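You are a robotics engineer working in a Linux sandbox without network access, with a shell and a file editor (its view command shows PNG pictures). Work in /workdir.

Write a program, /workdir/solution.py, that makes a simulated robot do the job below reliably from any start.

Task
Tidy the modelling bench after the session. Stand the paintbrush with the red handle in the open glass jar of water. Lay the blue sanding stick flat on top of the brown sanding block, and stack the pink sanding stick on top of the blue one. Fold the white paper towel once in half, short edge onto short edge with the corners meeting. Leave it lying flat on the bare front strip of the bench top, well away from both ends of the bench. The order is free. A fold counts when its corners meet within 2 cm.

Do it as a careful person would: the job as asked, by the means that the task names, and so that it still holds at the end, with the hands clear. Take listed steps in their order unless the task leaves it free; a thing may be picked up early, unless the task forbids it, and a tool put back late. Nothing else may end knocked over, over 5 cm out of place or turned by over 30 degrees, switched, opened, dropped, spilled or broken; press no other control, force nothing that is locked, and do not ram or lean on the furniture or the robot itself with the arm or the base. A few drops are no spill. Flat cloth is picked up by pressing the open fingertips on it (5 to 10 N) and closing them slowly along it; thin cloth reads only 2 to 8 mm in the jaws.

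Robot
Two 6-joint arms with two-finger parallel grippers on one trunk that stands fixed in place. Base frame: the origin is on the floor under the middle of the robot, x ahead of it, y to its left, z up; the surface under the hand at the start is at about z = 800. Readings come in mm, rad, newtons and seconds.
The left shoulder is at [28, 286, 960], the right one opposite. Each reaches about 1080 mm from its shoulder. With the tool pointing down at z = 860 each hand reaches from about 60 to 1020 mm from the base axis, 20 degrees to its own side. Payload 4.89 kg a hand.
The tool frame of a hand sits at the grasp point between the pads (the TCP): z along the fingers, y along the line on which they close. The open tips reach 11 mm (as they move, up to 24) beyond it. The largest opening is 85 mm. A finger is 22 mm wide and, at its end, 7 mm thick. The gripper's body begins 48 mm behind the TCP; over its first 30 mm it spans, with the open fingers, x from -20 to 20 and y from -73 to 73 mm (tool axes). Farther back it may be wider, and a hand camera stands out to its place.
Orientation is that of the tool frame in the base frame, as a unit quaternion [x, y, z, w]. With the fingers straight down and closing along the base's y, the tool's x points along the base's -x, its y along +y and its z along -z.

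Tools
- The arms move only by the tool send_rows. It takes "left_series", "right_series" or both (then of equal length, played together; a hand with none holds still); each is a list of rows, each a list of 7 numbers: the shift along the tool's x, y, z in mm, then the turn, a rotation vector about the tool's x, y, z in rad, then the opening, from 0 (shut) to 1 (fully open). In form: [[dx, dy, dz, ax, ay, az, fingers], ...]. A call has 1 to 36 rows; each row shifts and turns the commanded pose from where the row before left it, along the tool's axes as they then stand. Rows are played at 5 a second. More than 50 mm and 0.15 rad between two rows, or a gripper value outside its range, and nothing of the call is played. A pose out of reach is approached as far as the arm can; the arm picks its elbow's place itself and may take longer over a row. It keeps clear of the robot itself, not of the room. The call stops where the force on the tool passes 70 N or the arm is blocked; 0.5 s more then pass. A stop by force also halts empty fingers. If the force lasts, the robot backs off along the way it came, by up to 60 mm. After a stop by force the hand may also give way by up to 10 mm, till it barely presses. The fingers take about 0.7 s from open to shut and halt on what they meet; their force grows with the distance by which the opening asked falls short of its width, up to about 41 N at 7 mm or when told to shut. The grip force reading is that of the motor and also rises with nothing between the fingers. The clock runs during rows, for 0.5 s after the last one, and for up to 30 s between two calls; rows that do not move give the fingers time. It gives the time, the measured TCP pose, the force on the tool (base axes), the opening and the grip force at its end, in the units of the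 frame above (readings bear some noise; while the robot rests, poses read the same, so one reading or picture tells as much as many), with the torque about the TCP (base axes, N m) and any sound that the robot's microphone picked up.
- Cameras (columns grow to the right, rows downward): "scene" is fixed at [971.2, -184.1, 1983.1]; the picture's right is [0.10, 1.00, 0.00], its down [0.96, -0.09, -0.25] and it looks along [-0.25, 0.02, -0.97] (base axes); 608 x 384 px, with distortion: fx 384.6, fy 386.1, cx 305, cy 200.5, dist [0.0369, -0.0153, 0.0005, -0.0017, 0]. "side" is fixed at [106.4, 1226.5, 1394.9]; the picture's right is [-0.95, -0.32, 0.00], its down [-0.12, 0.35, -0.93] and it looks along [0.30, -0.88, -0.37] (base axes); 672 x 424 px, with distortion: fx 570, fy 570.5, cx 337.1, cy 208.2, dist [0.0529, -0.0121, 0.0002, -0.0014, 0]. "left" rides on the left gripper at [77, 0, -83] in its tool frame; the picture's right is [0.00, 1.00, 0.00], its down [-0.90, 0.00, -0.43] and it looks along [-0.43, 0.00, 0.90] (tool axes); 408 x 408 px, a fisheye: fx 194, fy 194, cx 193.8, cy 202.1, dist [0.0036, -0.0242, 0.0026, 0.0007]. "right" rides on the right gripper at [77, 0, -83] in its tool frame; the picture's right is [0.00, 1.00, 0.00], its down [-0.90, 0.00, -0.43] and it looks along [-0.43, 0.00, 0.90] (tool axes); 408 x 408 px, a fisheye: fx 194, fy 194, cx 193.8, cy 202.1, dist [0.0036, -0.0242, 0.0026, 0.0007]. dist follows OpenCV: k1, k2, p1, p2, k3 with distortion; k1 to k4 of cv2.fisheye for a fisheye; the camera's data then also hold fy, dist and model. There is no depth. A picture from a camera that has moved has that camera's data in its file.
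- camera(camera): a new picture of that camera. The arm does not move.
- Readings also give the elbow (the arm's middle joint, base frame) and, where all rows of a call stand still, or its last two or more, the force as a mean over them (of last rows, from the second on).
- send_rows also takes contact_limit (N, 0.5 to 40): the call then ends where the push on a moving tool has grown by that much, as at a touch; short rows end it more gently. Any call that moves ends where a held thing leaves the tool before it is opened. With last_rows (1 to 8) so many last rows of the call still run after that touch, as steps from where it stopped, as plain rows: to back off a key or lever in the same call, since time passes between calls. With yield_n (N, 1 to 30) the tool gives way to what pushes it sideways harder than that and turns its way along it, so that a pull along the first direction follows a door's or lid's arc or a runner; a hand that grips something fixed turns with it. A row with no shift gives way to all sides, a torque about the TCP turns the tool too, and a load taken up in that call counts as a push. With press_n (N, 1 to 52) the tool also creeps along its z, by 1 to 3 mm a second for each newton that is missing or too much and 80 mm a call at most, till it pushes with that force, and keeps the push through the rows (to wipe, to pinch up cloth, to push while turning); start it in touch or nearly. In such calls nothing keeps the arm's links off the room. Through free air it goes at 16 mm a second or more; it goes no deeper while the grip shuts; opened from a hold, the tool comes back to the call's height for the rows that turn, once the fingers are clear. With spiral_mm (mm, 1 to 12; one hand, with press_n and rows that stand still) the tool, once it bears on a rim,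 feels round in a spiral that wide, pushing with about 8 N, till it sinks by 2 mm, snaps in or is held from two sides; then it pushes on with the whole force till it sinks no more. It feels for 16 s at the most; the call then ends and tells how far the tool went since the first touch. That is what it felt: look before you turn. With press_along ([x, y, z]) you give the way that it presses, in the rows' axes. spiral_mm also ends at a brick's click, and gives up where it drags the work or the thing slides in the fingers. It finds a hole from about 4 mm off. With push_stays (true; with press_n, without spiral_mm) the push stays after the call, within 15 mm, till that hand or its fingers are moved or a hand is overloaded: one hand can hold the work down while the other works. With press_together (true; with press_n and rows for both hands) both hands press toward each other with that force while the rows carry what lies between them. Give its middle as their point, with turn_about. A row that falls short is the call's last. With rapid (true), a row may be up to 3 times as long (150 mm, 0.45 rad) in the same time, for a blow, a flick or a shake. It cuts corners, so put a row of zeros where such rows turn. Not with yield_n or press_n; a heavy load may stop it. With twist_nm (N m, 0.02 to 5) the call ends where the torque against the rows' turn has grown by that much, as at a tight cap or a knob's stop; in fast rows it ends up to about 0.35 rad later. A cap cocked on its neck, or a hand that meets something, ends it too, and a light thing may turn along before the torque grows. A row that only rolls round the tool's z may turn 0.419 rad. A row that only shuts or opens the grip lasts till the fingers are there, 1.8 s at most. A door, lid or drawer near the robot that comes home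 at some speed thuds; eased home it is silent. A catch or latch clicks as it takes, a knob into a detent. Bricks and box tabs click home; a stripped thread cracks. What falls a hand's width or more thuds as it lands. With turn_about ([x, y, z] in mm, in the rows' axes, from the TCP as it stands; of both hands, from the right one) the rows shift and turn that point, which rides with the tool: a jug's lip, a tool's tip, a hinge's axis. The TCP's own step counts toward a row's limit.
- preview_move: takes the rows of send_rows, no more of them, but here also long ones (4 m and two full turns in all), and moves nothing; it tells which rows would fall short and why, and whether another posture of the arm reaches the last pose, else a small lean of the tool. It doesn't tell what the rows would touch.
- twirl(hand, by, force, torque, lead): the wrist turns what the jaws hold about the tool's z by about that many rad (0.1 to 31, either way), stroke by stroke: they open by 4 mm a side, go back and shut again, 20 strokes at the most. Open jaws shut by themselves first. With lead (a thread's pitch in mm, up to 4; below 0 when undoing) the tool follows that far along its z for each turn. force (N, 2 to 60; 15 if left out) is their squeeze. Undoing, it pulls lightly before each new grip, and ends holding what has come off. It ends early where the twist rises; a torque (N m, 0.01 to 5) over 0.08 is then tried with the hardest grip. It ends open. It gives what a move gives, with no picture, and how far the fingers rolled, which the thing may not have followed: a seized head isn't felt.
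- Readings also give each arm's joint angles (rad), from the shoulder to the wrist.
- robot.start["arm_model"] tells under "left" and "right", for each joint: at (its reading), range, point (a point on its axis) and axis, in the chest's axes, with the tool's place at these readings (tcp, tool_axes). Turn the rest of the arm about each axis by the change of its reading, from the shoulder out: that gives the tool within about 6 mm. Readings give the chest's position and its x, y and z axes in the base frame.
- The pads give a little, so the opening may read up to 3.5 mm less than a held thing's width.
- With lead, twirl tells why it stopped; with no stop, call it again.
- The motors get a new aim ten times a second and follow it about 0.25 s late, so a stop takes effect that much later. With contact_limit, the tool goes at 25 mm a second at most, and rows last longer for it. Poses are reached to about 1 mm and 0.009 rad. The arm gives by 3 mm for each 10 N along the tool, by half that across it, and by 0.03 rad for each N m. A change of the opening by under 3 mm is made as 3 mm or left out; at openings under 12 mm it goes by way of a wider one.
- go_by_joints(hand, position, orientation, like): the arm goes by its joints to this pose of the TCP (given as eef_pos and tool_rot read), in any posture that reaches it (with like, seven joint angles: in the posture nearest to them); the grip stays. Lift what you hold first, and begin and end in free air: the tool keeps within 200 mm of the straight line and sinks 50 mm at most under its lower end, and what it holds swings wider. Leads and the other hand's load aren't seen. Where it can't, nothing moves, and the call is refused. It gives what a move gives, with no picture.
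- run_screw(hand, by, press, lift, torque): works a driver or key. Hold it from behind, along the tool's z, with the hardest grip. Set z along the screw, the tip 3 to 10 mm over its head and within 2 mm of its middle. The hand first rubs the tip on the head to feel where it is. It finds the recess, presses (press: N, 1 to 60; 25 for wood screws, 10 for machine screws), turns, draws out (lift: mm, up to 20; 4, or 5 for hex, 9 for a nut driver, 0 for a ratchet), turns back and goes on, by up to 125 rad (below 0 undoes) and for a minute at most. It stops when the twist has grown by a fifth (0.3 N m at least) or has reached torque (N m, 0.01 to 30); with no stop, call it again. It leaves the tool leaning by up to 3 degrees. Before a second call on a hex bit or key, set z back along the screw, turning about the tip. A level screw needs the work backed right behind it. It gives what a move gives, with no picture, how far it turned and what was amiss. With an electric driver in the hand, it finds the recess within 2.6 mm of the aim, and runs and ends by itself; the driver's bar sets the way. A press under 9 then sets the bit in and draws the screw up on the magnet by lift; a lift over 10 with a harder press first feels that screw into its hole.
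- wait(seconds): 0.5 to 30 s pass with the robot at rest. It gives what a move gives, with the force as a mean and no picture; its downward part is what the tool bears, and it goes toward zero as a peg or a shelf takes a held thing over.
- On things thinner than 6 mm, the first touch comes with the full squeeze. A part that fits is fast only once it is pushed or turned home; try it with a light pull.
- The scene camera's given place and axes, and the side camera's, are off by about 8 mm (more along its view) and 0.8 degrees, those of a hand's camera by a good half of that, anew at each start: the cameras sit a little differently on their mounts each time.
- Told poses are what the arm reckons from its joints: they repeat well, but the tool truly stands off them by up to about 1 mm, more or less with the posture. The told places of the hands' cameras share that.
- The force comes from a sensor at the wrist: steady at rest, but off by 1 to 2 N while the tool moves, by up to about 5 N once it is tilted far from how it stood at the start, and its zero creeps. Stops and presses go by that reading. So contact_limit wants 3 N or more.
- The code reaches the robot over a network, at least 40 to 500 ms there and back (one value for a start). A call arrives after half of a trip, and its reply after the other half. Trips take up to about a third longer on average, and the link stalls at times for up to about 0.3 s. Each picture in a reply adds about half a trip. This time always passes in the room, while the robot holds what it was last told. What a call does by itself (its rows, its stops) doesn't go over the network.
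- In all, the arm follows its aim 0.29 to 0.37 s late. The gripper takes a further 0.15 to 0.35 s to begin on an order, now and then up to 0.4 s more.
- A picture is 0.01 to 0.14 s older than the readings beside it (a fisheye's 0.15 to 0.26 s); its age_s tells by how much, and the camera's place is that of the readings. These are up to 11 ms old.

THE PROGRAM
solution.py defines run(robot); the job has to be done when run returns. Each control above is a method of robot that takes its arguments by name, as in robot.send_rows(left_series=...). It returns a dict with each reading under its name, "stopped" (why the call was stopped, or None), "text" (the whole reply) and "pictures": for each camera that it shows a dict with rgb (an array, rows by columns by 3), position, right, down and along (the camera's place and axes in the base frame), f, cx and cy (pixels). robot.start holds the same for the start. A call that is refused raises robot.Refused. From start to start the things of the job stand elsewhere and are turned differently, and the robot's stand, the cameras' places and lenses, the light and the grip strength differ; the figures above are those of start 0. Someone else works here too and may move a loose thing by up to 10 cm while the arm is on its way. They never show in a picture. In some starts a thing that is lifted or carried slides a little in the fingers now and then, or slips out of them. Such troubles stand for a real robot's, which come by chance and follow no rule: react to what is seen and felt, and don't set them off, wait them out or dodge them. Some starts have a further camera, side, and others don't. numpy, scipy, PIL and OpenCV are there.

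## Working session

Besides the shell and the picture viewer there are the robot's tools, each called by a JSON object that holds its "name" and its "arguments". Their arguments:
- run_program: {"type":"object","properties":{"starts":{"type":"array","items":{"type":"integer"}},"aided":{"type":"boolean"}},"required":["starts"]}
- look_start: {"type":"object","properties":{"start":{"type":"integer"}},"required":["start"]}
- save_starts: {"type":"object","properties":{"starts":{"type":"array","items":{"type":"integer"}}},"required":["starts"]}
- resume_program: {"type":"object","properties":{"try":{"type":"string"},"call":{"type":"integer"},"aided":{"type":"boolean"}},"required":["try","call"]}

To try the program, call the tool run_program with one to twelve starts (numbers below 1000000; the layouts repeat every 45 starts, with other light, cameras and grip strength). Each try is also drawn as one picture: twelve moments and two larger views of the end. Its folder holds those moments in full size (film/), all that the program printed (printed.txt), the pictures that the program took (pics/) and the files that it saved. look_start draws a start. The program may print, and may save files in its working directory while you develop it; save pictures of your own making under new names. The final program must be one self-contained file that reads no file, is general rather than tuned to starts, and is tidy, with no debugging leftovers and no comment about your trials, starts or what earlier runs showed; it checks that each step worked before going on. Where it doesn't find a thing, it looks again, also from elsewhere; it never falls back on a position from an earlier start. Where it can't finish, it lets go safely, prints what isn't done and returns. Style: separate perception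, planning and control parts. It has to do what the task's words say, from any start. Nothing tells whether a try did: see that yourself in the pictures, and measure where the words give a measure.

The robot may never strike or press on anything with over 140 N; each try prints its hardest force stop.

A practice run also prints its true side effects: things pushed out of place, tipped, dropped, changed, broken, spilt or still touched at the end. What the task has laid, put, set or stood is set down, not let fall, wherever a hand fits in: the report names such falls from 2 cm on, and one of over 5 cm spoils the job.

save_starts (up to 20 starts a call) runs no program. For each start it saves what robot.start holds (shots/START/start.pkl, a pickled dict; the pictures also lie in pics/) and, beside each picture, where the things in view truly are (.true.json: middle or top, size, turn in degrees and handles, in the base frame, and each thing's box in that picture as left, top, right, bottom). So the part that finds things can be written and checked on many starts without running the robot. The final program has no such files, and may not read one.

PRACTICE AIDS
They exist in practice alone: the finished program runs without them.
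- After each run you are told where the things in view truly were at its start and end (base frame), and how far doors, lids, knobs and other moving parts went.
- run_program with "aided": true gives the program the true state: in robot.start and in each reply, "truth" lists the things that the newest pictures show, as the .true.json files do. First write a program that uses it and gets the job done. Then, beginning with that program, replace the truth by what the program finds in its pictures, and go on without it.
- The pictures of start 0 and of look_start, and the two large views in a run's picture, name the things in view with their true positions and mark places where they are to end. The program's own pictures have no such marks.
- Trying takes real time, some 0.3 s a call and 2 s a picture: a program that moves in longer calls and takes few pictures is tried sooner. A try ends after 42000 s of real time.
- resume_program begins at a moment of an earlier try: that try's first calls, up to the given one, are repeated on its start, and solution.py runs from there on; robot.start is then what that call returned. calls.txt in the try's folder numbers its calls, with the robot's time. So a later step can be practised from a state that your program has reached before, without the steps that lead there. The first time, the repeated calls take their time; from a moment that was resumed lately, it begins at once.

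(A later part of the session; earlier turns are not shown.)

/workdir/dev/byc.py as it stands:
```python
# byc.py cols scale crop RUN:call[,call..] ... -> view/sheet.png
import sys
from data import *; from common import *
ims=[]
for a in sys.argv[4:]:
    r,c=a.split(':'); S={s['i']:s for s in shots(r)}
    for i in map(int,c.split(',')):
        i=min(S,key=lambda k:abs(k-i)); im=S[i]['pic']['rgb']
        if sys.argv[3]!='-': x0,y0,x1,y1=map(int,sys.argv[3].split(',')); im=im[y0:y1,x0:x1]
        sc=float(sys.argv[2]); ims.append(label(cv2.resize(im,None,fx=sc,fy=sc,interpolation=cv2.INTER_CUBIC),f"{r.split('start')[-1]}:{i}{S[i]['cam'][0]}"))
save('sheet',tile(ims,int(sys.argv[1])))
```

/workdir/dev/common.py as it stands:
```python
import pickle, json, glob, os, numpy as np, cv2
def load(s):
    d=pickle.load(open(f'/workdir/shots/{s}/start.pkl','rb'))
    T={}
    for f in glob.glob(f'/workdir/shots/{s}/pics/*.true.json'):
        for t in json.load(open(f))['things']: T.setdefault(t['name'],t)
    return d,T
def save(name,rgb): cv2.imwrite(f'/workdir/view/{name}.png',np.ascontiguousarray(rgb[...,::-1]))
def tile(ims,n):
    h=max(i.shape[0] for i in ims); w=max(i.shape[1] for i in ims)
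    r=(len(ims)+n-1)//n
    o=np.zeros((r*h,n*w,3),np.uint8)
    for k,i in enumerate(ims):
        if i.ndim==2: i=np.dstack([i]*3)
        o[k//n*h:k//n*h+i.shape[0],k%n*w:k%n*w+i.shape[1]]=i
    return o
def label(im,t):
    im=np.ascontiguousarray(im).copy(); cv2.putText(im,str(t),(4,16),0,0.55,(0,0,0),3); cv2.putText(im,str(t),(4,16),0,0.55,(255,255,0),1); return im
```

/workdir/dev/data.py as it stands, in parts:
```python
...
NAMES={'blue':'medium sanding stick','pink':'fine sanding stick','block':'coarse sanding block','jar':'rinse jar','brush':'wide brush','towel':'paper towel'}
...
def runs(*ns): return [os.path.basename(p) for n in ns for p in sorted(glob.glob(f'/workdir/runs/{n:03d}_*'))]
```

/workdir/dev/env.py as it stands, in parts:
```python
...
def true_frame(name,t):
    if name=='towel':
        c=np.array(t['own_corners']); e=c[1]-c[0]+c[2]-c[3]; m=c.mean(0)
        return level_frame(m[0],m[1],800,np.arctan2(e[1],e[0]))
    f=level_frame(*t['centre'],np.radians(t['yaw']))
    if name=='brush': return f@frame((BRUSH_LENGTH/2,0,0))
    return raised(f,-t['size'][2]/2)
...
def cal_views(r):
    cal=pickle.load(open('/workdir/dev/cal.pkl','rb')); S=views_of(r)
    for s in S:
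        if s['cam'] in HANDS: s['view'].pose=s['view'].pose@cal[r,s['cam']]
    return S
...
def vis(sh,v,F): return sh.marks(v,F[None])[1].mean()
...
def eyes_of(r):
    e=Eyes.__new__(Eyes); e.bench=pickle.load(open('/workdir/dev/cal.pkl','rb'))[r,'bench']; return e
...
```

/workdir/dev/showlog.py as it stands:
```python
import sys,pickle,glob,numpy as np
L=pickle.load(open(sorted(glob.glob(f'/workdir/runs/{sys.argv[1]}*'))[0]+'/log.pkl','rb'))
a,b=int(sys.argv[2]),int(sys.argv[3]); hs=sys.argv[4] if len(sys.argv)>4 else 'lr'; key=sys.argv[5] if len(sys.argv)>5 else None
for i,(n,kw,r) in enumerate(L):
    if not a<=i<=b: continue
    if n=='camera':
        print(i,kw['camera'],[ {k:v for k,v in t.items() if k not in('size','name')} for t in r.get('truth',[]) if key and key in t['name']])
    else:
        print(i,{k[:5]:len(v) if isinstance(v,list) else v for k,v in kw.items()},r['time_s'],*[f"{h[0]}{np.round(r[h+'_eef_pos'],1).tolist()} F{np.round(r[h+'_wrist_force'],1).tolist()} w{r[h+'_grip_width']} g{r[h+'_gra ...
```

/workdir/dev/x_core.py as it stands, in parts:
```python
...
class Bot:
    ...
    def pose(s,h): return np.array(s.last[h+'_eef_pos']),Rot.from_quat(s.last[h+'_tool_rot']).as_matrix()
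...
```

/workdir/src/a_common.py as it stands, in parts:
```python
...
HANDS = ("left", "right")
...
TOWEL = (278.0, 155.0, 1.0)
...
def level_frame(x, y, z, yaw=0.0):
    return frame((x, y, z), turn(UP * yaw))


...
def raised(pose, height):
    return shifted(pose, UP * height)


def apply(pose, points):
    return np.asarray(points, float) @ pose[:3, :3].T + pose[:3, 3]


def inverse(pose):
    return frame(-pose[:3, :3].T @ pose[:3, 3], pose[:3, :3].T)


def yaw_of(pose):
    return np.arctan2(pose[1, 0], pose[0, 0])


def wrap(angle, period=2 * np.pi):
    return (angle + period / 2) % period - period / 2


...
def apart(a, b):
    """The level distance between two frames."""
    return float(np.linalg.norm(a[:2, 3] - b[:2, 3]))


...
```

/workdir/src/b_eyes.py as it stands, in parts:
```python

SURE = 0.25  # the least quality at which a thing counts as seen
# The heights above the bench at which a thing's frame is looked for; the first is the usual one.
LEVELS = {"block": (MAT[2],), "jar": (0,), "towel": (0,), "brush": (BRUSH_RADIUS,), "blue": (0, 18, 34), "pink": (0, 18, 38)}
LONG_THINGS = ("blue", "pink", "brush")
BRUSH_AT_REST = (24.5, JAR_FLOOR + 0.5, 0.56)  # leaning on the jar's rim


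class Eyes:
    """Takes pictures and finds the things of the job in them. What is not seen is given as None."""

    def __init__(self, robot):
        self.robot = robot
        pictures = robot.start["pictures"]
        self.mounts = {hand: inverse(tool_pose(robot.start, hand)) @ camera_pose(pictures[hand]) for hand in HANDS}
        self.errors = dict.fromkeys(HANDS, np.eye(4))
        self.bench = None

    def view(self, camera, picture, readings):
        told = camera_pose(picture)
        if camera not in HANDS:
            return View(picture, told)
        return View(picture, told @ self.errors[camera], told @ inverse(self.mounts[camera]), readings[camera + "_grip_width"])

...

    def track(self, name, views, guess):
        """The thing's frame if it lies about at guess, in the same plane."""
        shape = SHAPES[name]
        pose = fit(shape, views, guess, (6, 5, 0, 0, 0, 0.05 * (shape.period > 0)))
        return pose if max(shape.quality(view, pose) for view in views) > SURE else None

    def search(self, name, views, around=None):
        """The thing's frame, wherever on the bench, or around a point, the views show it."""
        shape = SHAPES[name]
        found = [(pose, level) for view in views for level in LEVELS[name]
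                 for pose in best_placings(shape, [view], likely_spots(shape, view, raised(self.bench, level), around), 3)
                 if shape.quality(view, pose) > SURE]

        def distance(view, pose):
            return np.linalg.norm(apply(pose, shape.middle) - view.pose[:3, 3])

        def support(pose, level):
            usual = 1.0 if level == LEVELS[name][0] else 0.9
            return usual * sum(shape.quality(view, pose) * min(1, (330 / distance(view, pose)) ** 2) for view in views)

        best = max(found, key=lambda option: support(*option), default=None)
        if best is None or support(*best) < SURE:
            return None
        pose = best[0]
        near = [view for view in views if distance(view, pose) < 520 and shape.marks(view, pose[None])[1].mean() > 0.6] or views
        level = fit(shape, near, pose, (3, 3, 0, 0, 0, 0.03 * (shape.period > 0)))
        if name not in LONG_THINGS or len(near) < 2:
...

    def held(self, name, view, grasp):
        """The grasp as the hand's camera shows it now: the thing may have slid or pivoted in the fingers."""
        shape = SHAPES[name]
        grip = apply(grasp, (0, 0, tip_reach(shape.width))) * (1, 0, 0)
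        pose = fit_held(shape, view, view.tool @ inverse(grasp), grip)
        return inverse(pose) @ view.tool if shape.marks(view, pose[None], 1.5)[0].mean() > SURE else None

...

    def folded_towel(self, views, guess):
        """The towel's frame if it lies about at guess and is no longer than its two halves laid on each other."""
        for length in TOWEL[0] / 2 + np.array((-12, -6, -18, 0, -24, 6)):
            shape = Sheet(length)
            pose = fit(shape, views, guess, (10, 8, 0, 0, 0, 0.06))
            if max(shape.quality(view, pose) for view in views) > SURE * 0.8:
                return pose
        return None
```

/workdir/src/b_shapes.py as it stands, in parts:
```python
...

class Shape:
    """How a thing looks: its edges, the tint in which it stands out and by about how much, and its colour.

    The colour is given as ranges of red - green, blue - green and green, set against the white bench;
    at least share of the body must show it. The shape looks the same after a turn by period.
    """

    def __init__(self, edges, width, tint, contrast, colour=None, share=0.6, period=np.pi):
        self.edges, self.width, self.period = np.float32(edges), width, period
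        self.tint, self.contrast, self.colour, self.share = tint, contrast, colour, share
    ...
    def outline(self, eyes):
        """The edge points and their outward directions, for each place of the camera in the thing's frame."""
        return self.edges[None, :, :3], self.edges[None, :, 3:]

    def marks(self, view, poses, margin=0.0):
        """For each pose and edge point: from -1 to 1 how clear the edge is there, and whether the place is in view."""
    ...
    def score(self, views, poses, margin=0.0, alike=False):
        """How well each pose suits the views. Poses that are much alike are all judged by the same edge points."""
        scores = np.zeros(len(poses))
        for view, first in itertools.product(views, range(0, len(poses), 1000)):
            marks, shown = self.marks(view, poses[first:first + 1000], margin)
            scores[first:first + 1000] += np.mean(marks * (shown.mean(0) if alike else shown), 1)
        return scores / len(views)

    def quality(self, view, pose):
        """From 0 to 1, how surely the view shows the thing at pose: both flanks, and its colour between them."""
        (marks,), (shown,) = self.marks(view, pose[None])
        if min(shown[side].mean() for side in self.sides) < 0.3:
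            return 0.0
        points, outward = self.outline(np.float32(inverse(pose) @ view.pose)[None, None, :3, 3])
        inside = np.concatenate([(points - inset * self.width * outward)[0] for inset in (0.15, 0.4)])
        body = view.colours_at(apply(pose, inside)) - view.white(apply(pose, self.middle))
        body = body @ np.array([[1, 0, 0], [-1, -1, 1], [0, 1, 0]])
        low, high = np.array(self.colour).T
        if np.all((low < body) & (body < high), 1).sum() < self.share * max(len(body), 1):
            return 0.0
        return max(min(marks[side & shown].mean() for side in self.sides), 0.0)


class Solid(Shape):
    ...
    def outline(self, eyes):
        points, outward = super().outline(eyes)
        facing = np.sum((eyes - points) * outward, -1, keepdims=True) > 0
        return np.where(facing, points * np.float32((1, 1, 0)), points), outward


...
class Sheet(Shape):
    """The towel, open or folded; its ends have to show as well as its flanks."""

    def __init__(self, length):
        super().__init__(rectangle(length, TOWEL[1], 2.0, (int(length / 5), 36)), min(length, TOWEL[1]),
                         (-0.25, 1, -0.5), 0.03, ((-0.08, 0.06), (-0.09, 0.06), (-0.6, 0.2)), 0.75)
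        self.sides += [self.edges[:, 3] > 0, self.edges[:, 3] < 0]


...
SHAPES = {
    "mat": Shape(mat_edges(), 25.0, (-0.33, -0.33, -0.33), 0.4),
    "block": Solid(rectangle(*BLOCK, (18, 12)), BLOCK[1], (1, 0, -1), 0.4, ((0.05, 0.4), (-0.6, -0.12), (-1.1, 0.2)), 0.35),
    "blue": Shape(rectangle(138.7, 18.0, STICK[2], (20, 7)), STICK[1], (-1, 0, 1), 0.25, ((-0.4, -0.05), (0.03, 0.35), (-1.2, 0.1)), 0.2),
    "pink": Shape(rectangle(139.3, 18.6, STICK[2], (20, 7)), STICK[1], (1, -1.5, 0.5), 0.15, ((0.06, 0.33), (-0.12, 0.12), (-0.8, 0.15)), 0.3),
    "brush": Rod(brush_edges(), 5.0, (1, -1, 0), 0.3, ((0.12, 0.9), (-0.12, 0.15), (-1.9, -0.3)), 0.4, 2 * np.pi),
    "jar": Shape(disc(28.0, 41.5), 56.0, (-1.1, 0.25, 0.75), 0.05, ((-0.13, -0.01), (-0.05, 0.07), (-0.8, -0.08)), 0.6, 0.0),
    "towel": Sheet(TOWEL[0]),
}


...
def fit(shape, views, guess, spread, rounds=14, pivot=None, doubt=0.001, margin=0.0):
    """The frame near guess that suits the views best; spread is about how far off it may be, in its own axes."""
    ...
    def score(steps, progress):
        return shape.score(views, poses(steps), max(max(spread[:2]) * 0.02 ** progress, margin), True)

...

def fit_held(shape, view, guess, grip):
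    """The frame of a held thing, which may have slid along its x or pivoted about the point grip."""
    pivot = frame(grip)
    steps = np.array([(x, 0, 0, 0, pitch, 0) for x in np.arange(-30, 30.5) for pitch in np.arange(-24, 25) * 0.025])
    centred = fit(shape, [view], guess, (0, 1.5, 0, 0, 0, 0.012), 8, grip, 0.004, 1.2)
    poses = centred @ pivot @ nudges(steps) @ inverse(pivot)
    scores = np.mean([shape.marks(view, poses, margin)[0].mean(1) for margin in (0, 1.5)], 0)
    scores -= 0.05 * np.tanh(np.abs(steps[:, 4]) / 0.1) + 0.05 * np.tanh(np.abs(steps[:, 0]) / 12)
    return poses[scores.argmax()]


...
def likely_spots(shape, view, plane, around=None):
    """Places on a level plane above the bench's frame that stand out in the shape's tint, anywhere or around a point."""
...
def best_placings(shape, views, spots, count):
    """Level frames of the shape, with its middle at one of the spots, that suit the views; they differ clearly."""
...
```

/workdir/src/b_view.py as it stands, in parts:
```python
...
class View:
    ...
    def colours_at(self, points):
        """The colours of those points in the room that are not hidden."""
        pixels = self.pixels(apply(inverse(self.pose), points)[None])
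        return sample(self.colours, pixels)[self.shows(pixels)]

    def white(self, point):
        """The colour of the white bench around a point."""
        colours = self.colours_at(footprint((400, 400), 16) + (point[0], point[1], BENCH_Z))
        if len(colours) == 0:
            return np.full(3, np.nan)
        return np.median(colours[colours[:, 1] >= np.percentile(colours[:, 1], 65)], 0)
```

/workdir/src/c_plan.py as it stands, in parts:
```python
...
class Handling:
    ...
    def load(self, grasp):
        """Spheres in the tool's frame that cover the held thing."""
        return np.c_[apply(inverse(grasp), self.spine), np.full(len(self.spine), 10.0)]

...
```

View /workdir/view/sheet.png

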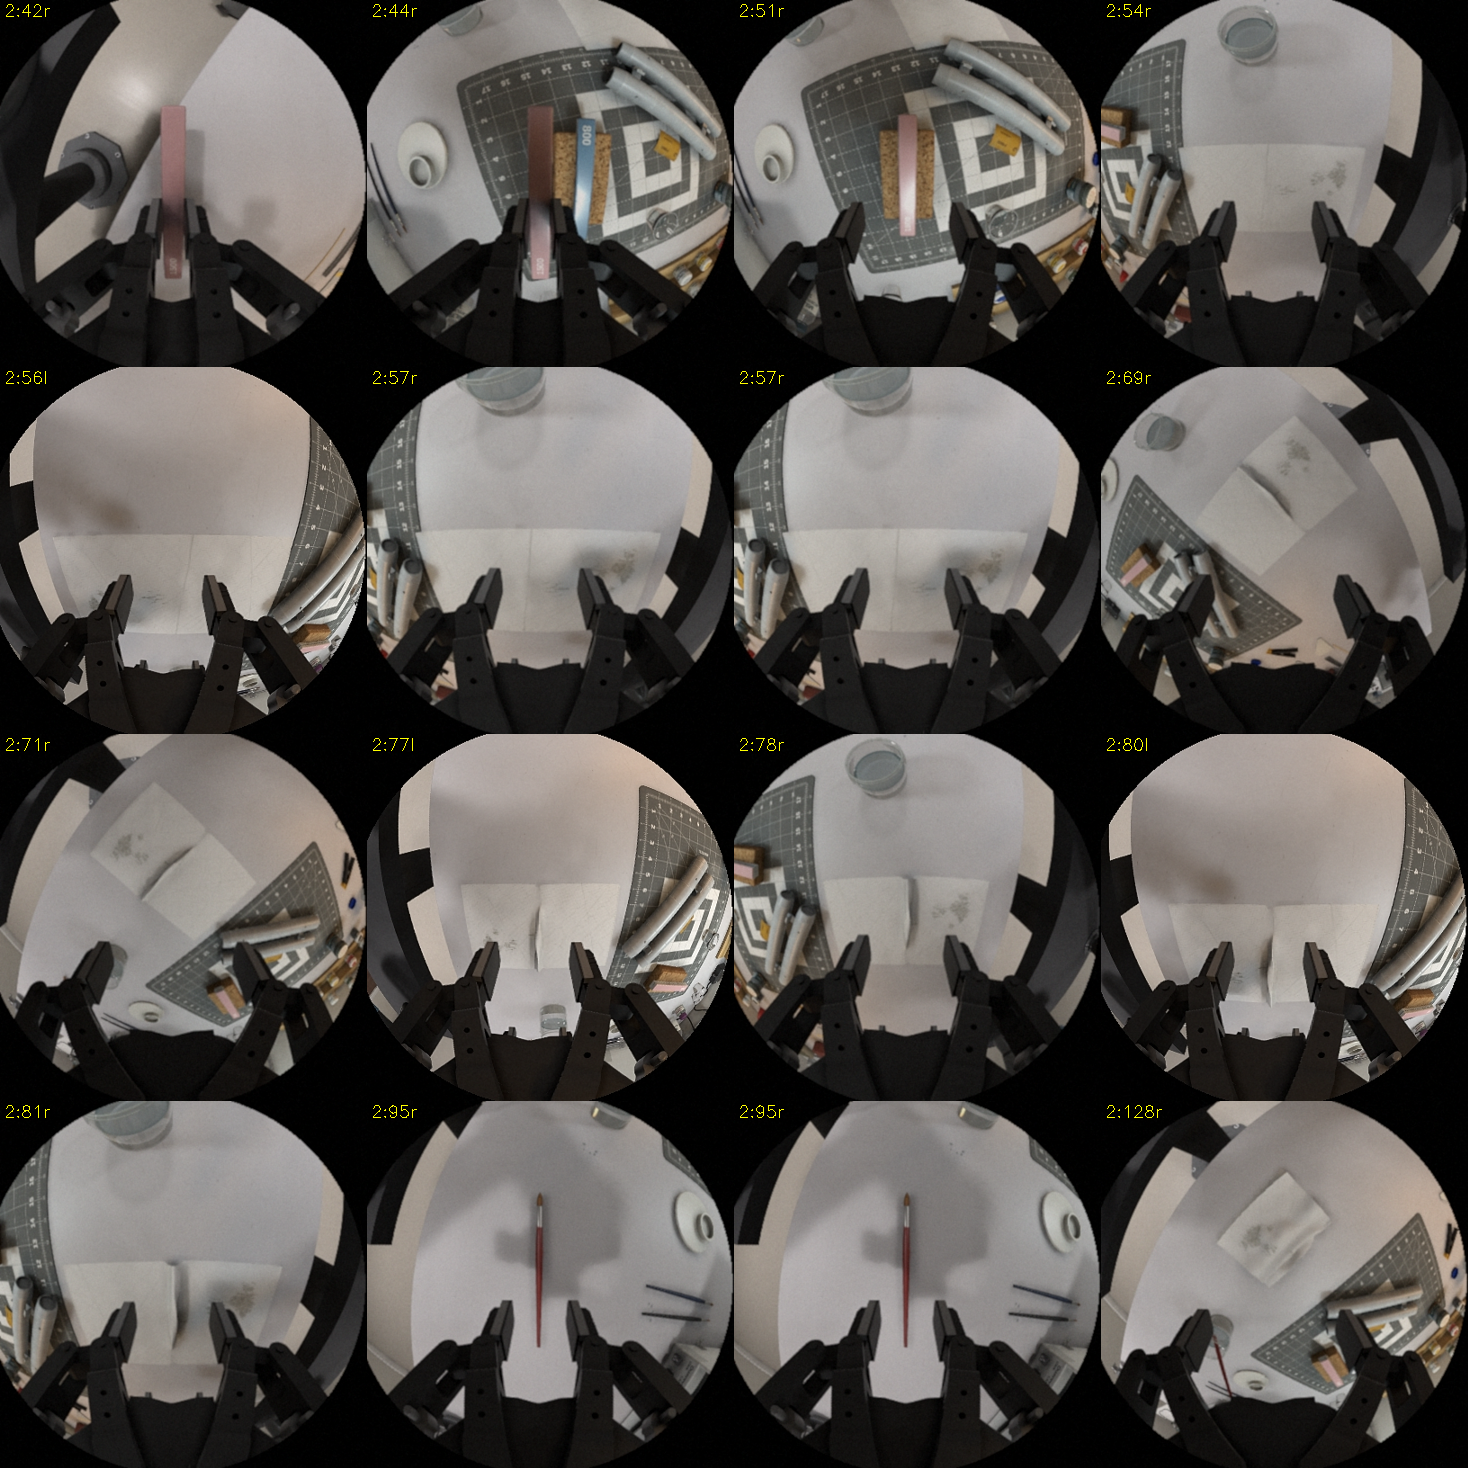

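```bash
cd /workdir/dev && python showlog.py 012_start2 53 97 lr | grep -v "^[0-9]* \(left\|right\)" | cut -c1-200; python - <<'E'
import pickle
for r in (2,0,28,3,5,10):
  L=pickle.load(open(f'/workdir/runs/012_start{r}/log.pkl','rb')); last=None
  for i,(n,kw,rep) in enumerate(L):
    if kw.get('press_n') and len(kw['left_series'])==12: print(r,i,'pinch',rep['left_grip_width'],rep['right_grip_width'],L[i+1][2]['left_grip_width'],L[i+1][2]['right_grip_width'])
    for t in rep.get('truth',[]):
        if t['name']=='paper towel' and n=='camera' and t['own_corners']!=last and (r==2): last=t['own_corners']; print(i,t['own_corners'],t['top_z'],t['lies_open'])
  print(r,'end top',[t['top_z'] for _,_,rep in L for t in rep.get('truth',[]) if t['name']=='paper towel'][-1])
E
```

```text
55 {'left_': 5, 'right': 5} 123.0 l[461.4, 11.0, 880.2] F[0.0, -0.3, 0.2] w51.2 g0.1 r[469.4, -111.7, 879.9] F[0.4, 0.3, 0.1] w54.0 g0.1  
58 {'left_': 7, 'right': 7} 125.8 l[461.7, 10.1, 828.0] F[-0.5, -0.1, 0.4] w51.2 g0.1 r[468.7, -111.6, 827.3] F[0.2, -0.1, 0.2] w53.5 g0.0  
59 {'left_': 6, 'right': 6, 'press': 8.0} 128.4 l[461.6, 9.9, 821.5] F[1.0, -0.1, 6.7] w51.7 g1.4 r[469.8, -111.6, 821.3] F[-0.4, 1.3, 8.4] w51.7 g2.2  
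60 {'left_': 12, 'right': 12, 'press': 8.0} 150.0 l[461.8, 9.9, 824.7] F[0.0, 0.4, 7.3] w0.0 g36.2 r[469.3, -111.5, 824.9] F[-1.2, -0.9, 9.7] w1.7 g44.7  
61 {'left_': 1} 152.0 l[461.6, 10.0, 824.9] F[0.6, -0.3, 0.2] w34.9 g0.0 r[469.6, -111.4, 824.9] F[-1.9, -1.1, 13.0] w1.7 g44.9  
62 {'left_': 6} 154.0 l[461.0, 10.2, 866.2] F[-0.2, -0.2, 0.1] w34.9 g0.0 r[469.6, -111.4, 824.9] F[-0.6, -0.8, 9.9] w1.7 g44.2  
63 {'left_': 4} 155.6 l[461.2, 10.2, 910.9] F[0.2, 0.3, 0.2] w60.5 g0.0 r[469.7, -111.3, 824.9] F[-2.2, -1.0, 13.5] w1.7 g44.6  
64 {'right': 1} 157.6 l[461.4, 10.2, 910.5] F[-0.1, 0.1, 0.3] w60.5 g0.1 r[469.5, -111.4, 825.0] F[0.4, 0.0, -0.2] w35.7 g0.1  
65 {'right': 6} 159.6 l[461.4, 10.2, 910.5] F[0.0, 0.1, 0.2] w60.5 g0.1 r[468.8, -112.4, 866.4] F[0.3, 0.0, -0.4] w35.7 g0.0  
66 {'right': 4} 161.2 l[461.4, 10.2, 910.5] F[0.2, -0.1, 0.4] w60.5 g0.2 r[469.1, -111.8, 911.6] F[0.2, -0.1, -0.6] w60.1 g0.1  
67 {'left_': 17} 165.4 l[399.5, 519.6, 1071.8] F[0.5, -0.3, 0.3] w60.5 g0.0 r[469.1, -111.9, 911.3] F[0.3, 0.1, -0.4] w60.1 g0.1  
68 {'right': 10} 168.2 l[399.5, 519.7, 1071.7] F[0.6, -0.4, 0.4] w60.5 g0.1 r[486.6, -32.3, 993.4] F[0.3, -0.4, -0.3] w83.2 g0.1  
70 {'right': 15} 172.4 l[399.6, 519.7, 1071.7] F[0.6, 0.0, 0.2] w60.5 g0.1 r[487.4, -69.0, 993.5] F[0.2, -0.2, -0.3] w83.2 g0.0  
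72 {'right': 15} 176.5 l[399.5, 519.7, 1071.7] F[1.2, -0.3, 0.5] w60.5 g0.1 r[487.6, -32.6, 993.3] F[0.1, -0.1, -0.2] w83.2 g0.0  
74 {'right': 15} 180.6 l[399.6, 519.7, 1071.7] F[0.8, -0.3, 0.5] w60.5 g0.1 r[486.5, -67.9, 993.6] F[0.1, -0.1, -0.3] w83.2 g0.1  
76 {'left_': 21, 'right': 21} 186.8 l[465.3, 12.7, 954.7] F[0.2, -0.3, 0.4] w51.2 g0.1 r[469.3, -109.4, 953.9] F[0.1, 0.0, -0.2] w52.1 g0.1  
79 {'left_': 5, 'right': 5} 189.2 l[465.8, 13.8, 880.0] F[0.1, -0.5, 0.3] w51.2 g0.1 r[470.0, -109.8, 880.4] F[0.3, 0.4, -0.1] w52.1 g0.1  
82 {'left_': 7, 'right': 7} 192.1 l[466.6, 13.8, 827.6] F[0.6, -0.7, -0.4] w51.2 g0.1 r[470.0, -109.7, 827.8] F[0.2, 0.1, -0.1] w52.1 g0.0  
83 {'left_': 6, 'right': 6, 'press': 8.0} 194.1 l[467.1, 13.8, 821.4] F[-0.5, 0.5, 7.3] w51.7 g1.8 r[470.7, -109.4, 821.1] F[-1.4, -1.0, 8.0] w52.5 g1.1  
84 {'left_': 12, 'right': 12, 'press': 8.0} 217.3 l[467.3, 13.7, 824.7] F[0.9, 1.0, 9.9] w1.7 g17.7 r[470.5, -109.3, 825.0] F[-1.0, -0.7, 7.6] w1.7 g19.4  
85 {'left_': 10, 'right': 10} 220.1 l[467.0, 13.4, 948.7] F[0.2, -0.3, 0.0] w1.7 g18.2 r[470.3, -109.1, 948.3] F[0.3, -0.2, -0.4] w1.7 g19.5  
86 {'left_': 9, 'right': 9} 222.7 l[356.9, 11.1, 951.7] F[0.6, 0.2, -0.2] w1.7 g17.8 r[360.1, -112.0, 951.9] F[0.1, 0.0, -0.4] w1.7 g19.2  
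87 {'left_': 27, 'right': 27} 228.9 l[502.6, 15.3, 826.3] F[-0.6, 0.3, 0.8] w1.7 g17.4 r[505.4, -108.0, 826.0] F[-2.9, 0.3, 0.5] w1.7 g18.8  
88 {'left_': 1, 'right': 1} 230.3 l[502.4, 15.2, 826.5] F[-0.6, 1.0, 0.8] w13.7 g0.1 r[505.3, -108.0, 826.2] F[-3.2, 0.1, 1.8] w13.7 g0.1  
89 {'left_': 6, 'right': 6} 232.3 l[532.0, 15.9, 848.4] F[-0.9, 0.9, 1.2] w13.7 g0.1 r[535.4, -106.8, 848.3] F[-2.9, 0.2, 0.7] w13.7 g0.1  
90 {'left_': 8, 'right': 8} 234.8 l[442.8, 13.8, 954.0] F[0.4, -0.5, -0.5] w70.3 g0.0 r[445.7, -108.2, 953.8] F[0.3, -0.1, -0.6] w69.9 g0.0  
93 {'left_': 17} 239.8 l[398.6, 519.2, 1071.4] F[0.4, -0.5, 0.5] w70.8 g0.0 r[446.0, -108.2, 953.6] F[0.2, -0.3, -0.8] w69.9 g0.1  
94 {'right': 25} 245.6 l[398.7, 519.2, 1071.5] F[0.0, -0.3, 0.6] w70.3 g0.0 r[479.8, -549.7, 901.5] F[0.5, -1.0, 0.1] w37.6 g0.1  
96 {'right': 5} 247.7 l[398.7, 519.1, 1071.5] F[0.1, -0.7, 0.6] w70.3 g0.1 r[476.8, -548.9, 846.3] F[0.7, -1.2, 0.1] w27.5 g0.1  
2 [[336.0, -136.0, 803.0], [614.0, -119.0, 804.0], [605.0, 36.0, 800.0], [326.0, 19.0, 803.0]] 804.0 1.0
2 60 pinch 0.0 1.7 34.9 1.7
69 [[352.0, -128.0, 803.0], [595.0, -122.0, 801.0], [587.0, 33.0, 800.0], [353.0, 26.0, 803.0]] 815.0 0.89
2 84 pinch 1.7 1.7 1.7 1.7
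91 [[400.0, -125.0, 808.0], [394.0, -126.0, 800.0], [394.0, 29.0, 800.0], [404.0, 29.0, 811.0]] 812.0 0.45
2 end top 812.0
0 81 pinch 2.1 1.6 1.6 1.6
0 end top 815.0
28 62 pinch 2.0 1.6 1.6 1.6
28 end top 809.0
3 61 pinch 1.6 1.6 1.6 1.6
3 end top 809.0
5 61 pinch 1.4 1.4 1.4 1.4
5 end top 810.0
10 60 pinch 1.4 1.4 1.4 1.4
10 end top 810.0
```

```bash
cd /workdir/dev && cat > t19.py <<'E'
from env import *
def det(sh,v,P):
    (m,),(k,)=sh.marks(v,P[None]); 
    points,outward=sh.outline(np.float32(inverse(P)@v.pose)[None,None,:3,3])
    inside=np.concatenate([(points-q*sh.width*outward)[0] for q in(.15,.4)])
    b=(v.colours_at(apply(P,inside))-v.white(apply(P,sh.middle)))@np.array([[1,0,0],[-1,-1,1],[0,1,0]])
    lo,hi=np.array(sh.colour).T
    return f"sides {[round(float(m[s&k].mean()),2) for s in sh.sides]} share {np.round(((lo<b)&(b<hi)).mean(0),2)} all {((lo<b)&(b<hi)).all(1).mean():.2f} med {np.round(np.median(b,0),2)}"
if __name__=='__main__':
  for r in runs(12):
    S=[s for s in cal_views(r) if s['cam'] in HANDS]
    for n,sel in (('jar',lambda s:s['truth'][NAMES['brush']]['centre'][2]==883),('pink',lambda s:s['truth'][NAMES['pink']]['centre'][2]==844)):
      c=0
      for s in S:
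        if NAMES[n] not in s['fresh'] or not sel(s): continue
        F=true_frame(n,s['fresh'][NAMES[n]]); sh=SHAPES[n]; v=s['view']; d=np.linalg.norm(v.pose[:3,3]-F[:3,3])
        if d>350 or vis(sh,v,F)<.7 or np.linalg.norm((v.pose[:2,3]-F[:2,3]))>120: continue
        P=fit(sh,[v],F,(3,3,0,0,0,.02*(n!='jar'))); c+=1
        if c<=3: print(r[9:],n,s['i'],f"d{d:.0f} e{apart(P,F):.1f}",det(sh,v,P))
E
python t19.py; python byc.py 6 1.2 110,80,290,290 012_start2:51,122,124 012_start5:52,99,101 012_start0:72,119,121 012_start3:52,99,101
```

```text
0 jar 127 d340 e0.7 sides [0.57, 0.67] share [0.42 0.98 0.85] all 0.41 med [ 0.02  0.   -0.5 ]
0 jar 129 d341 e0.6 sides [0.49, 0.69] share [0.44 1.   0.85] all 0.42 med [ 0.01  0.01 -0.44]
0 jar 131 d340 e0.4 sides [0.52, 0.82] share [0.42 0.99 0.89] all 0.42 med [ 0.02  0.01 -0.49]
0 pink 72 d203 e0.9 sides [0.43, 0.38] share [0.71 1.   1.  ] all 0.71 med [ 0.17 -0.   -0.19]
0 pink 115 d210 e0.6 sides [0.41, 0.27] share [0.86 1.   1.  ] all 0.86 med [ 0.13  0.   -0.07]
0 pink 117 d210 e1.6 sides [0.24, 0.29] share [0.68 1.   1.  ] all 0.68 med [ 0.12  0.01 -0.07]
10 jar 106 d349 e1.9 sides [0.7, 0.5] share [0.42 0.92 0.86] all 0.42 med [ 0.03 -0.   -0.52]
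10 jar 108 d347 e1.2 sides [0.67, 0.58] share [0.48 0.92 0.86] all 0.47 med [-0.   -0.   -0.49]
10 jar 110 d348 e0.7 sides [0.71, 0.54] share [0.42 0.99 0.88] all 0.42 med [ 0.01 -0.01 -0.52]
10 pink 51 d202 e1.7 sides [0.47, 0.44] share [1.   1.   0.98] all 0.98 med [ 0.17  0.   -0.19]
10 pink 94 d248 e1.8 sides [0.51, 0.45] share [1. 1. 1.] all 1.00 med [ 0.19  0.   -0.23]
10 pink 96 d249 e1.8 sides [0.53, 0.46] share [1. 1. 1.] all 1.00 med [ 0.19  0.   -0.24]
2 jar 130 d337 e1.4 sides [0.77, 0.52] share [0.44 1.   0.85] all 0.42 med [ 0.   0.  -0.5]
2 jar 132 d337 e1.4 sides [0.68, 0.65] share [0.44 0.99 0.88] all 0.44 med [-0.    0.   -0.47]
2 jar 134 d336 e0.3 sides [0.76, 0.59] share [0.44 1.   0.86] all 0.42 med [ 0.    0.   -0.49]
2 pink 51 d194 e0.6 sides [0.41, 0.23] share [0.81 1.   0.81] all 0.81 med [ 0.13 -0.   -0.05]
2 pink 118 d238 e0.7 sides [0.33, 0.28] share [0.66 1.   0.81] all 0.66 med [ 0.16 -0.01 -0.15]
2 pink 120 d238 e0.5 sides [0.47, 0.37] share [0.96 1.   0.95] all 0.95 med [ 0.18 -0.01 -0.12]
28 jar 108 d330 e1.3 sides [0.45, 0.84] share [0.56 1.   0.89] all 0.56 med [-0.02 -0.   -0.41]
28 jar 110 d329 e1.3 sides [0.57, 0.7] share [0.55 0.96 0.86] all 0.55 med [-0.02 -0.   -0.42]
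28 jar 112 d333 e1.3 sides [0.52, 0.82] share [0.48 1.   0.9 ] all 0.47 med [-0.   -0.01 -0.41]
28 pink 53 d180 e0.5 sides [0.37, 0.41] share [0.99 1.   1.  ] all 0.99 med [ 0.16 -0.   -0.13]
28 pink 96 d218 e1.4 sides [0.31, 0.44] share [0.93 1.   0.97] all 0.93 med [ 0.15 -0.   -0.07]
28 pink 98 d216 e0.7 sides [0.27, 0.52] share [0.73 1.   0.79] all 0.73 med [ 0.17 -0.01 -0.18]
3 jar 107 d342 e2.9 sides [0.55, 0.63] share [0.55 0.99 0.86] all 0.55 med [-0.02 -0.   -0.45]
3 jar 109 d343 e3.0 sides [0.39, 0.77] share [0.6  0.99 0.75] all 0.60 med [-0.03  0.   -0.41]
3 jar 111 d342 e1.7 sides [0.57, 0.59] share [0.44 0.98 0.86] all 0.44 med [ 0.   -0.   -0.46]
3 pink 52 d196 e2.1 sides [0.42, 0.51] share [1.   1.   0.98] all 0.98 med [ 0.18 -0.   -0.24]
3 pink 95 d244 e1.2 sides [0.45, 0.44] share [1. 1. 1.] all 1.00 med [ 0.18  0.   -0.2 ]
3 pink 97 d244 e2.6 sides [0.42, 0.51] share [1. 1. 1.] all 1.00 med [ 0.18 -0.   -0.22]
5 jar 107 d336 e0.3 sides [0.62, 0.56] share [0.49 0.99 0.88] all 0.49 med [-0.01  0.   -0.5 ]
5 jar 109 d338 e2.0 sides [0.61, 0.57] share [0.45 0.96 0.86] all 0.44 med [ 0.    0.   -0.48]
5 jar 111 d335 e0.3 sides [0.74, 0.54] share [0.51 0.99 0.88] all 0.51 med [-0.01  0.01 -0.51]
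5 pink 52 d191 e1.6 sides [0.25, 0.42] share [0.94 1.   1.  ] all 0.94 med [ 0.15  0.01 -0.11]
5 pink 95 d224 e1.6 sides [0.34, 0.47] share [0.99 1.   1.  ] all 0.99 med [ 0.17  0.01 -0.13]
5 pink 97 d223 e1.2 sides [0.25, 0.38] share [0.76 1.   0.87] all 0.76 med [ 0.17 -0.   -0.18]
```

View /workdir/view/sheet.png

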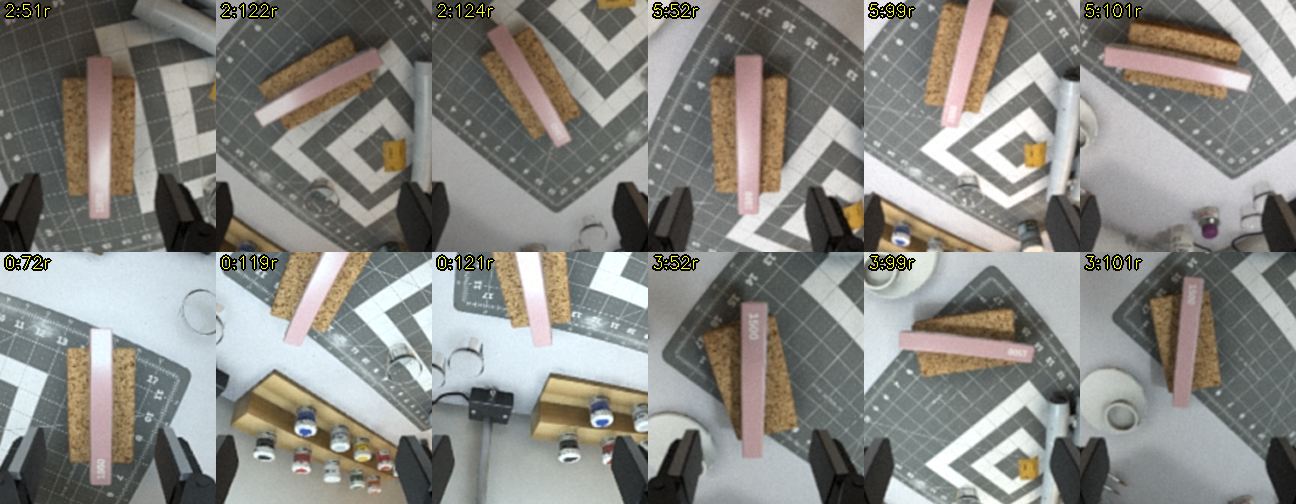

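```bash
cd /workdir && sed -i 's/(1, -1.5, 0.5), 0.15, ((0.06, 0.33)/(1, -1.9, 0.9), 0.15, ((0.06, 0.33)/; s/for inset in (0.15, 0.4)\]/for inset in (0.15, 0.3)]/' src/b_shapes.py && cd dev && sed -i 's/(.15,.4)/(.15,.3)/' t19.py env.py && python t19.py | awk '{print $1,$2,$3,$5,$7,$8,"all",$(NF-5),$(NF-4)}' | paste - - - | cut -c1-200; cat > t20.py <<'E'
from t19 import *
for r in runs(12):
    S=[s for s in cal_views(r) if s['cam'] in HANDS]
    for s in S:
        t=s['fresh'].get('paper towel')
        if not t or t['lies_open']>.6: continue
        c=np.array(t['own_corners']); e=c[2]-c[1]; yaw=np.arctan2(e[1],e[0])-np.pi/2
        F=level_frame(*t['centre'][:2],800,yaw); v=s['view']
        if np.linalg.norm(v.pose[:2,3]-F[:2,3])>170: continue
        fits=[(Sheet(L),L) for L in range(109,170,6)]; fits=[(sh,L,fit(sh,[v],F,(10,8,0,0,0,.06))) for sh,L in fits]
        sh,L,P=max(fits,key=lambda o:o[0].score([v],o[2][None])[0])
        print(r[9:],s['i'],s['cam'][0],L,np.round(P[:2,3]),det(sh,v,P).split('med')[0],np.round(sh.quality(v,P),2))
E
python t20.py
```

```text
0 jar 127 e0.7 [0.57, 0.67] all all 0.80	0 jar 129 e0.6 [0.49, 0.69] all 0.81 med	0 jar 131 e0.4 [0.52, 0.82] all all 0.80
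0 pink 72 e0.7 [0.64, 0.65] all 0.71 med	0 pink 115 e0.5 [0.63, 0.6] all 0.92 med	0 pink 117 e1.7 [0.52, 0.56] all 0.69 med
10 jar 106 e1.9 [0.7, 0.5] all all 0.81	10 jar 108 e1.2 [0.67, 0.58] all all 0.84	10 jar 110 e0.7 [0.71, 0.54] all all 0.81
10 pink 51 e1.2 [0.74, 0.55] all 1.00 med	10 pink 94 e1.7 [0.77, 0.72] all 1.00 med	10 pink 96 e1.4 [0.8, 0.72] all 1.00 med
2 jar 130 e1.4 [0.77, 0.52] all all 0.84	2 jar 132 e1.4 [0.68, 0.65] all all 0.85	2 jar 134 e0.3 [0.76, 0.59] all all 0.82
2 pink 51 e0.5 [0.65, 0.55] all 0.83 med	2 pink 118 e1.1 [0.53, 0.51] all 0.66 med	2 pink 120 e0.4 [0.69, 0.65] all 0.98 med
28 jar 108 e1.3 [0.45, 0.84] all all 0.82	28 jar 110 e1.3 [0.57, 0.7] all all 0.82	28 jar 112 e1.3 [0.52, 0.82] all all 0.84
28 pink 53 e0.6 [0.61, 0.71] all 1.00 med	28 pink 96 e1.5 [0.62, 0.66] all 0.92 med	28 pink 98 e0.8 [0.56, 0.59] all 0.69 med
3 jar 107 e2.9 [0.55, 0.63] all all 0.82	3 jar 109 e3.0 [0.39, 0.77] all 0.84 med	3 jar 111 e1.7 [0.57, 0.59] all all 0.82
3 pink 52 e1.7 [0.57, 0.74] all 1.00 med	3 pink 95 e1.5 [0.67, 0.64] all 1.00 med	3 pink 97 e2.1 [0.58, 0.74] all 1.00 med
5 jar 107 e0.3 [0.62, 0.56] all all 0.84	5 jar 109 e2.0 [0.61, 0.57] all all 0.84	5 jar 111 e0.3 [0.74, 0.54] all all 0.84
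5 pink 52 e1.7 [0.57, 0.66] all 0.99 med	5 pink 95 e1.9 [0.6, 0.68] all 1.00 med	5 pink 97 e0.9 [0.52, 0.54] all 0.74 med
0 88 l 115 [532.   2.] sides [0.53, 0.49, 0.56, 0.59] share [1. 1. 1.] all 1.00  0.49
0 89 r 115 [533.   2.] sides [0.27, 0.71, 0.58, 0.68] share [1. 1. 1.] all 1.00  0.27
0 123 r 115 [533.   3.] sides [0.56, 0.62, 0.54, 0.61] share [1. 1. 1.] all 1.00  0.54
0 125 r 115 [533.   3.] sides [0.65, 0.6, 0.59, 0.62] share [1. 1. 1.] all 1.00  0.59
10 67 l 115 [378.  -0.] sides [0.68, 0.35, 0.5, 0.63] share [1. 1. 1.] all 1.00  0.35
10 68 r 115 [379.  -2.] sides [0.59, 0.67, 0.53, 0.72] share [1. 1. 1.] all 1.00  0.53
10 102 r 115 [379.  -2.] sides [0.64, 0.72, 0.51, 0.82] share [1. 1. 1.] all 1.00  0.51
10 104 r 115 [379.  -1.] sides [0.73, 0.56, 0.54, 0.8] share [1. 1. 1.] all 1.00  0.54
2 91 l 109 [452. -51.] sides [0.77, 0.44, 0.2, 0.89] share [1. 1. 1.] all 1.00  0.2
2 92 r 109 [452. -48.] sides [0.31, 0.75, 0.27, 0.84] share [1. 1. 1.] all 1.00  0.27
2 126 r 109 [452. -48.] sides [0.54, 0.74, 0.24, 0.9] share [1. 1. 1.] all 1.00  0.24
2 128 r 109 [452. -50.] sides [0.81, 0.63, 0.24, 0.86] share [1. 1. 1.] all 1.00  0.24
28 69 l 115 [382.  -2.] sides [0.63, 0.35, 0.61, 0.58] share [1. 1. 1.] all 1.00  0.35
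28 70 r 115 [382.  -3.] sides [0.57, 0.69, 0.55, 0.72] share [1. 1. 1.] all 1.00  0.55
28 104 r 115 [382.  -2.] sides [0.68, 0.68, 0.52, 0.81] share [1. 1. 1.] all 1.00  0.52
28 106 r 115 [383.  -3.] sides [0.59, 0.61, 0.57, 0.79] share [1. 1. 1.] all 1.00  0.57
3 68 l 115 [532.  -3.] sides [0.83, 0.46, 0.6, 0.69] share [1. 1. 1.] all 1.00  0.46
3 69 r 115 [532.  -3.] sides [0.52, 0.74, 0.56, 0.67] share [1. 1. 1.] all 1.00  0.52
3 103 r 115 [532.  -4.] sides [0.68, 0.72, 0.47, 0.6] share [1. 1. 1.] all 1.00  0.47
3 105 r 115 [532.  -4.] sides [0.75, 0.61, 0.52, 0.59] share [1. 1. 1.] all 1.00  0.52
5 68 l 115 [580.  -2.] sides [0.66, 0.48, 0.52, 0.69] share [1. 1. 1.] all 1.00  0.48
5 69 r 115 [581.  -2.] sides [0.5, 0.69, 0.52, 0.72] share [1. 1. 1.] all 1.00  0.5
5 103 r 115 [581.  -2.] sides [0.64, 0.69, 0.49, 0.74] share [1. 1. 1.] all 1.00  0.49
5 105 r 115 [581.  -2.] sides [0.76, 0.64, 0.52, 0.69] share [1. 1. 1.] all 1.00  0.52
```

```bash
cd /workdir && python - <<'E'
p='/workdir/src/b_shapes.py'; s=open(p).read()
s=s.replace('''    """The towel, open or folded; its ends have to show as well as its flanks."""

    def __init__(self, length):
''','''    """The towel at some length, open, pleated or folded. If that length is to be proved, its ends have to show too."""

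    def __init__(self, length, proved=True):
''').replace('''        self.sides += [self.edges[:, 3] > 0, self.edges[:, 3] < 0]
''','''        if proved:
            self.sides += [self.edges[:, 3] > 0, self.edges[:, 3] < 0]
''').replace('''    "towel": Sheet(TOWEL[0]),
}
''','''    "towel": Sheet(TOWEL[0], proved=False),
}
OPEN_TOWELS = [Sheet(length) for length in np.arange(TOWEL[0], 205, -8)]  # a pinch that failed leaves a pleat
FOLDED_TOWELS = [Sheet(length) for length in np.arange(TOWEL[0] / 2, 95, -6)]
''')
s=s.replace('''def fit_held(''','''def best_fit(shapes, views, guess, spread):
    """The frame near guess of the shape that suits the views best, if one of them shows it surely."""
    shape, pose = max(((shape, fit(shape, views, guess, spread)) for shape in shapes),
                      key=lambda option: option[0].score(views, option[1][None])[0])
    return pose if max(shape.quality(view, pose) for view in views) > SURE else None


def fit_held(''')
s=s.replace('''class Shape:
''','''SURE = 0.25  # the least quality at which a thing counts as seen


class Shape:
''')
open(p,'w').write(s)
p='/workdir/src/b_eyes.py'; s=open(p).read()
s=s.replace('''SURE = 0.25  # the least quality at which a thing counts as seen
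''','')
a=s.index("    def track("); b=s.index("    def held(")
s=s[:a]+'''    def track(self, name, views, guess):
        """The thing's frame if it lies about at guess, in the same plane."""
        if name == "towel":
            return best_fit(OPEN_TOWELS, views, guess, (10, 5, 0, 0, 0, 0.05))
        return best_fit([SHAPES[name]], views, guess, (6, 5, 0, 0, 0, 0.05 * (name != "jar")))

    def search(self, name, views, around=None):
        """The thing's frame, wherever on the bench, or around a point, the views show it."""
        shape = SHAPES[name]
        found = [(pose, level == LEVELS[name][0]) for view in views for level in LEVELS[name]
                 for pose in best_placings(shape, [view], likely_spots(shape, view, raised(self.bench, level), around), 3)
                 if shape.quality(view, pose) > SURE]
        ranked = sorted(((support(shape, views, pose) * (1 if usual else 0.9), usual, pose) for pose, usual in found),
                        key=lambda option: -option[0])
        for backing, usual, pose in ranked[:4]:
            near = [view for view in views if closeness(shape, view, pose) > 0.3] or views
            pose = self.track(name, near, pose) if backing > SURE else None
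            if pose is not None and name in LONG_THINGS and len(near) > 1:
                free = fit(shape, near, pose, (6, 6, 8, 0.03 * (name != "brush"), 0.1, 0.04), 28)
                if not usual or shape.score(near, np.array([free, pose])) @ (1, -1) > 0.08:
                    pose = free
            if pose is not None and agreed(shape, near, pose):
                return pose
        return None

'''+s[b:]
a=s.index("    def folded_towel(")
s=s[:a]+'''    def folded_towel(self, views, guess):
        """The towel's frame if it lies about at guess and is no longer than its two halves laid on each other."""
        return best_fit(FOLDED_TOWELS, views, guess, (10, 8, 0, 0, 0, 0.06))


'''
s=s.replace('''class Eyes:
''','''def closeness(shape, view, pose):
    """From 0 to 1, how much a view can tell about a thing at pose."""
    distance = np.linalg.norm(apply(pose, shape.middle) - view.pose[:3, 3])
    return min(1.0, (330 / distance) ** 2) * shape.marks(view, pose[None])[1].mean()


def support(shape, views, pose):
    return sum(shape.quality(view, pose) * closeness(shape, view, pose) for view in views)


def agreed(shape, views, pose):
    """Whether a thing shows from two sides; what only looks like it from one place does not count."""
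    return len(views) == 1 or sum(shape.quality(view, pose) > SURE / 2 for view in views) > 1


class Eyes:
''')
open(p,'w').write(s)
E
cd dev; cat > t21.py <<'E'
# search in every pair of inspection views, and the survey: found / error / false positives
from env import *
def truth_pose(n,T):
    t=T[NAMES[n]]
    if n=='towel' and t['lies_open']<.7: return None
    if n=='brush' and t['centre'][2]>860: return None
    if n=='blue' and T[NAMES['pink']]['centre'][2]==844: return None
    return true_frame(n,t)
def err(n,P,F): return np.linalg.norm(P[:3,3]-F[:3,3])+(0 if n=='jar' else 60*abs(wrap(yaw_of(P)-yaw_of(F),SHAPES[n].period)))
if __name__=='__main__':
  for r in sys.argv[1:]:
    S=[s for s in cal_views(r) if s['cam'] in HANDS and s['i']>0]; e=eyes_of(r); t0=time.time()
    o=[]
    for n in NAMES:
        P=e.search(n,[s['view'] for s in S[:8]]); o.append(f"{n} {'NONE' if P is None else round(err(n,P,truth_pose(n,S[7]['truth'])),1)}")
    print(r,'survey',*o,f'{time.time()-t0:.0f}s',flush=True)
    pairs=[];k=8
    while k<len(S)-1:
        a,b=S[k],S[k+1]
        if a['cam']==b['cam'] and b['i']==a['i']+2 and min(x['state'][x['cam']+'_grip_width'] for x in(a,b))>80: pairs.append((a,b)); k+=1
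        k+=1
    for a,b in pairs:
        place=(a['view'].tool[:3,3]+b['view'].tool[:3,3])/2; o=[]
        for n in NAMES:
            F=truth_pose(n,b['truth']); P=e.search(n,[a['view'],b['view']],place)
            d=999 if F is None else np.linalg.norm((apply(F,SHAPES[n].middle)-place)[:2])
            if P is None:
                if d<170: o.append(f'{n}:MISSED(d{d:.0f})')
            elif F is None or err(n,P,F)>8: o.append(f"{n}:FALSE{np.round(P[:3,3]).astype(int)}q{[round(float(SHAPES[n].quality(x['view'],P)),2) for x in(a,b)]}")
            else: o.append(f'{n}:{err(n,P,F):.1f}')
        print('  ',a['i'],*o,flush=True)
E
(python t21.py 012_start0 012_start2 012_start28 > o0.txt 2>&1 &  python t21.py 012_start3 012_start5 012_start10 > o1.txt 2>&1; wait); cat o0.txt o1.txt
```

```text
012_start0 survey blue 2.5 pink 2.9 block 0.9 jar 0.6 brush 2.5 towel 1.0 21s
   115 pink:1.1 block:0.3
   119 pink:2.1 block:0.2 jar:FALSE[ 986 -212  800]q[0.29, 0.17]
   123 jar:FALSE[704 -49 800]q[0.24, 0.33]
   127 jar:0.5
   131 jar:0.3
012_start2 survey blue 1.3 pink 1.4 block 2.2 jar 0.8 brush 3.6 towel 1.4 19s
   69 jar:FALSE[ 608 -101  800]q[0.23, 0.33] towel:7.3
   73 pink:5.9 towel:7.3
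   118 pink:2.2 block:2.1
   122 pink:2.1 block:2.3
   126 jar:FALSE[ 606 -101  800]q[0.24, 0.33]
   130 jar:1.4
   134 jar:1.1
012_start28 survey blue 1.5 pink 1.2 block 1.4 jar 1.4 brush 1.2 towel 0.9 19s
   96 pink:1.1 block:0.4
   100 pink:1.1 block:0.6 jar:FALSE[ 808 -195  800]q[0.27, 0.23]
   104 jar:FALSE[554 -51 800]q[0.27, 0.29]
   108 jar:1.5
   112 jar:0.8
012_start3 survey blue 2.7 pink 2.3 block 1.9 jar 2.0 brush 2.9 towel 2.3 21s
   95 pink:3.4 block:2.4
   99 pink:3.5 block:2.4 jar:FALSE[ 863 -226  800]q[0.29, 0.25]
   103 pink:6.8 jar:FALSE[703 -56 800]q[0.26, 0.21] towel:FALSE[590   0 800]q[0.26, 0.25]
   107 jar:2.6
   111 jar:1.9
012_start5 survey blue 1.5 pink 1.3 block 0.9 jar 1.0 brush 2.4 towel 1.3 20s
   95 pink:2.2 block:1.7 jar:FALSE[1020  -71  800]q[0.14, 0.26]
   99 pink:2.5 block:1.9 jar:FALSE[1020  -69  800]q[0.28, 0.24]
   103 jar:FALSE[752 -52 800]q[0.31, 0.24] towel:FALSE[640   0 800]q[0.21, 0.24]
   107 block:1.0 jar:0.9
   111 block:1.0 jar:1.1
012_start10 survey blue 2.3 pink 1.7 block 1.8 jar 1.1 brush 2.9 towel 2.6 19s
   94 pink:1.6 block:2.1 jar:FALSE[ 685 -201  800]q[0.21, 0.28]
   98 pink:1.4 block:MISSED(d14) jar:FALSE[ 685 -201  800]q[0.25, 0.32]
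   102 towel:FALSE[438   1 800]q[0.19, 0.18]
   106 jar:1.7
   110 jar:1.1
```

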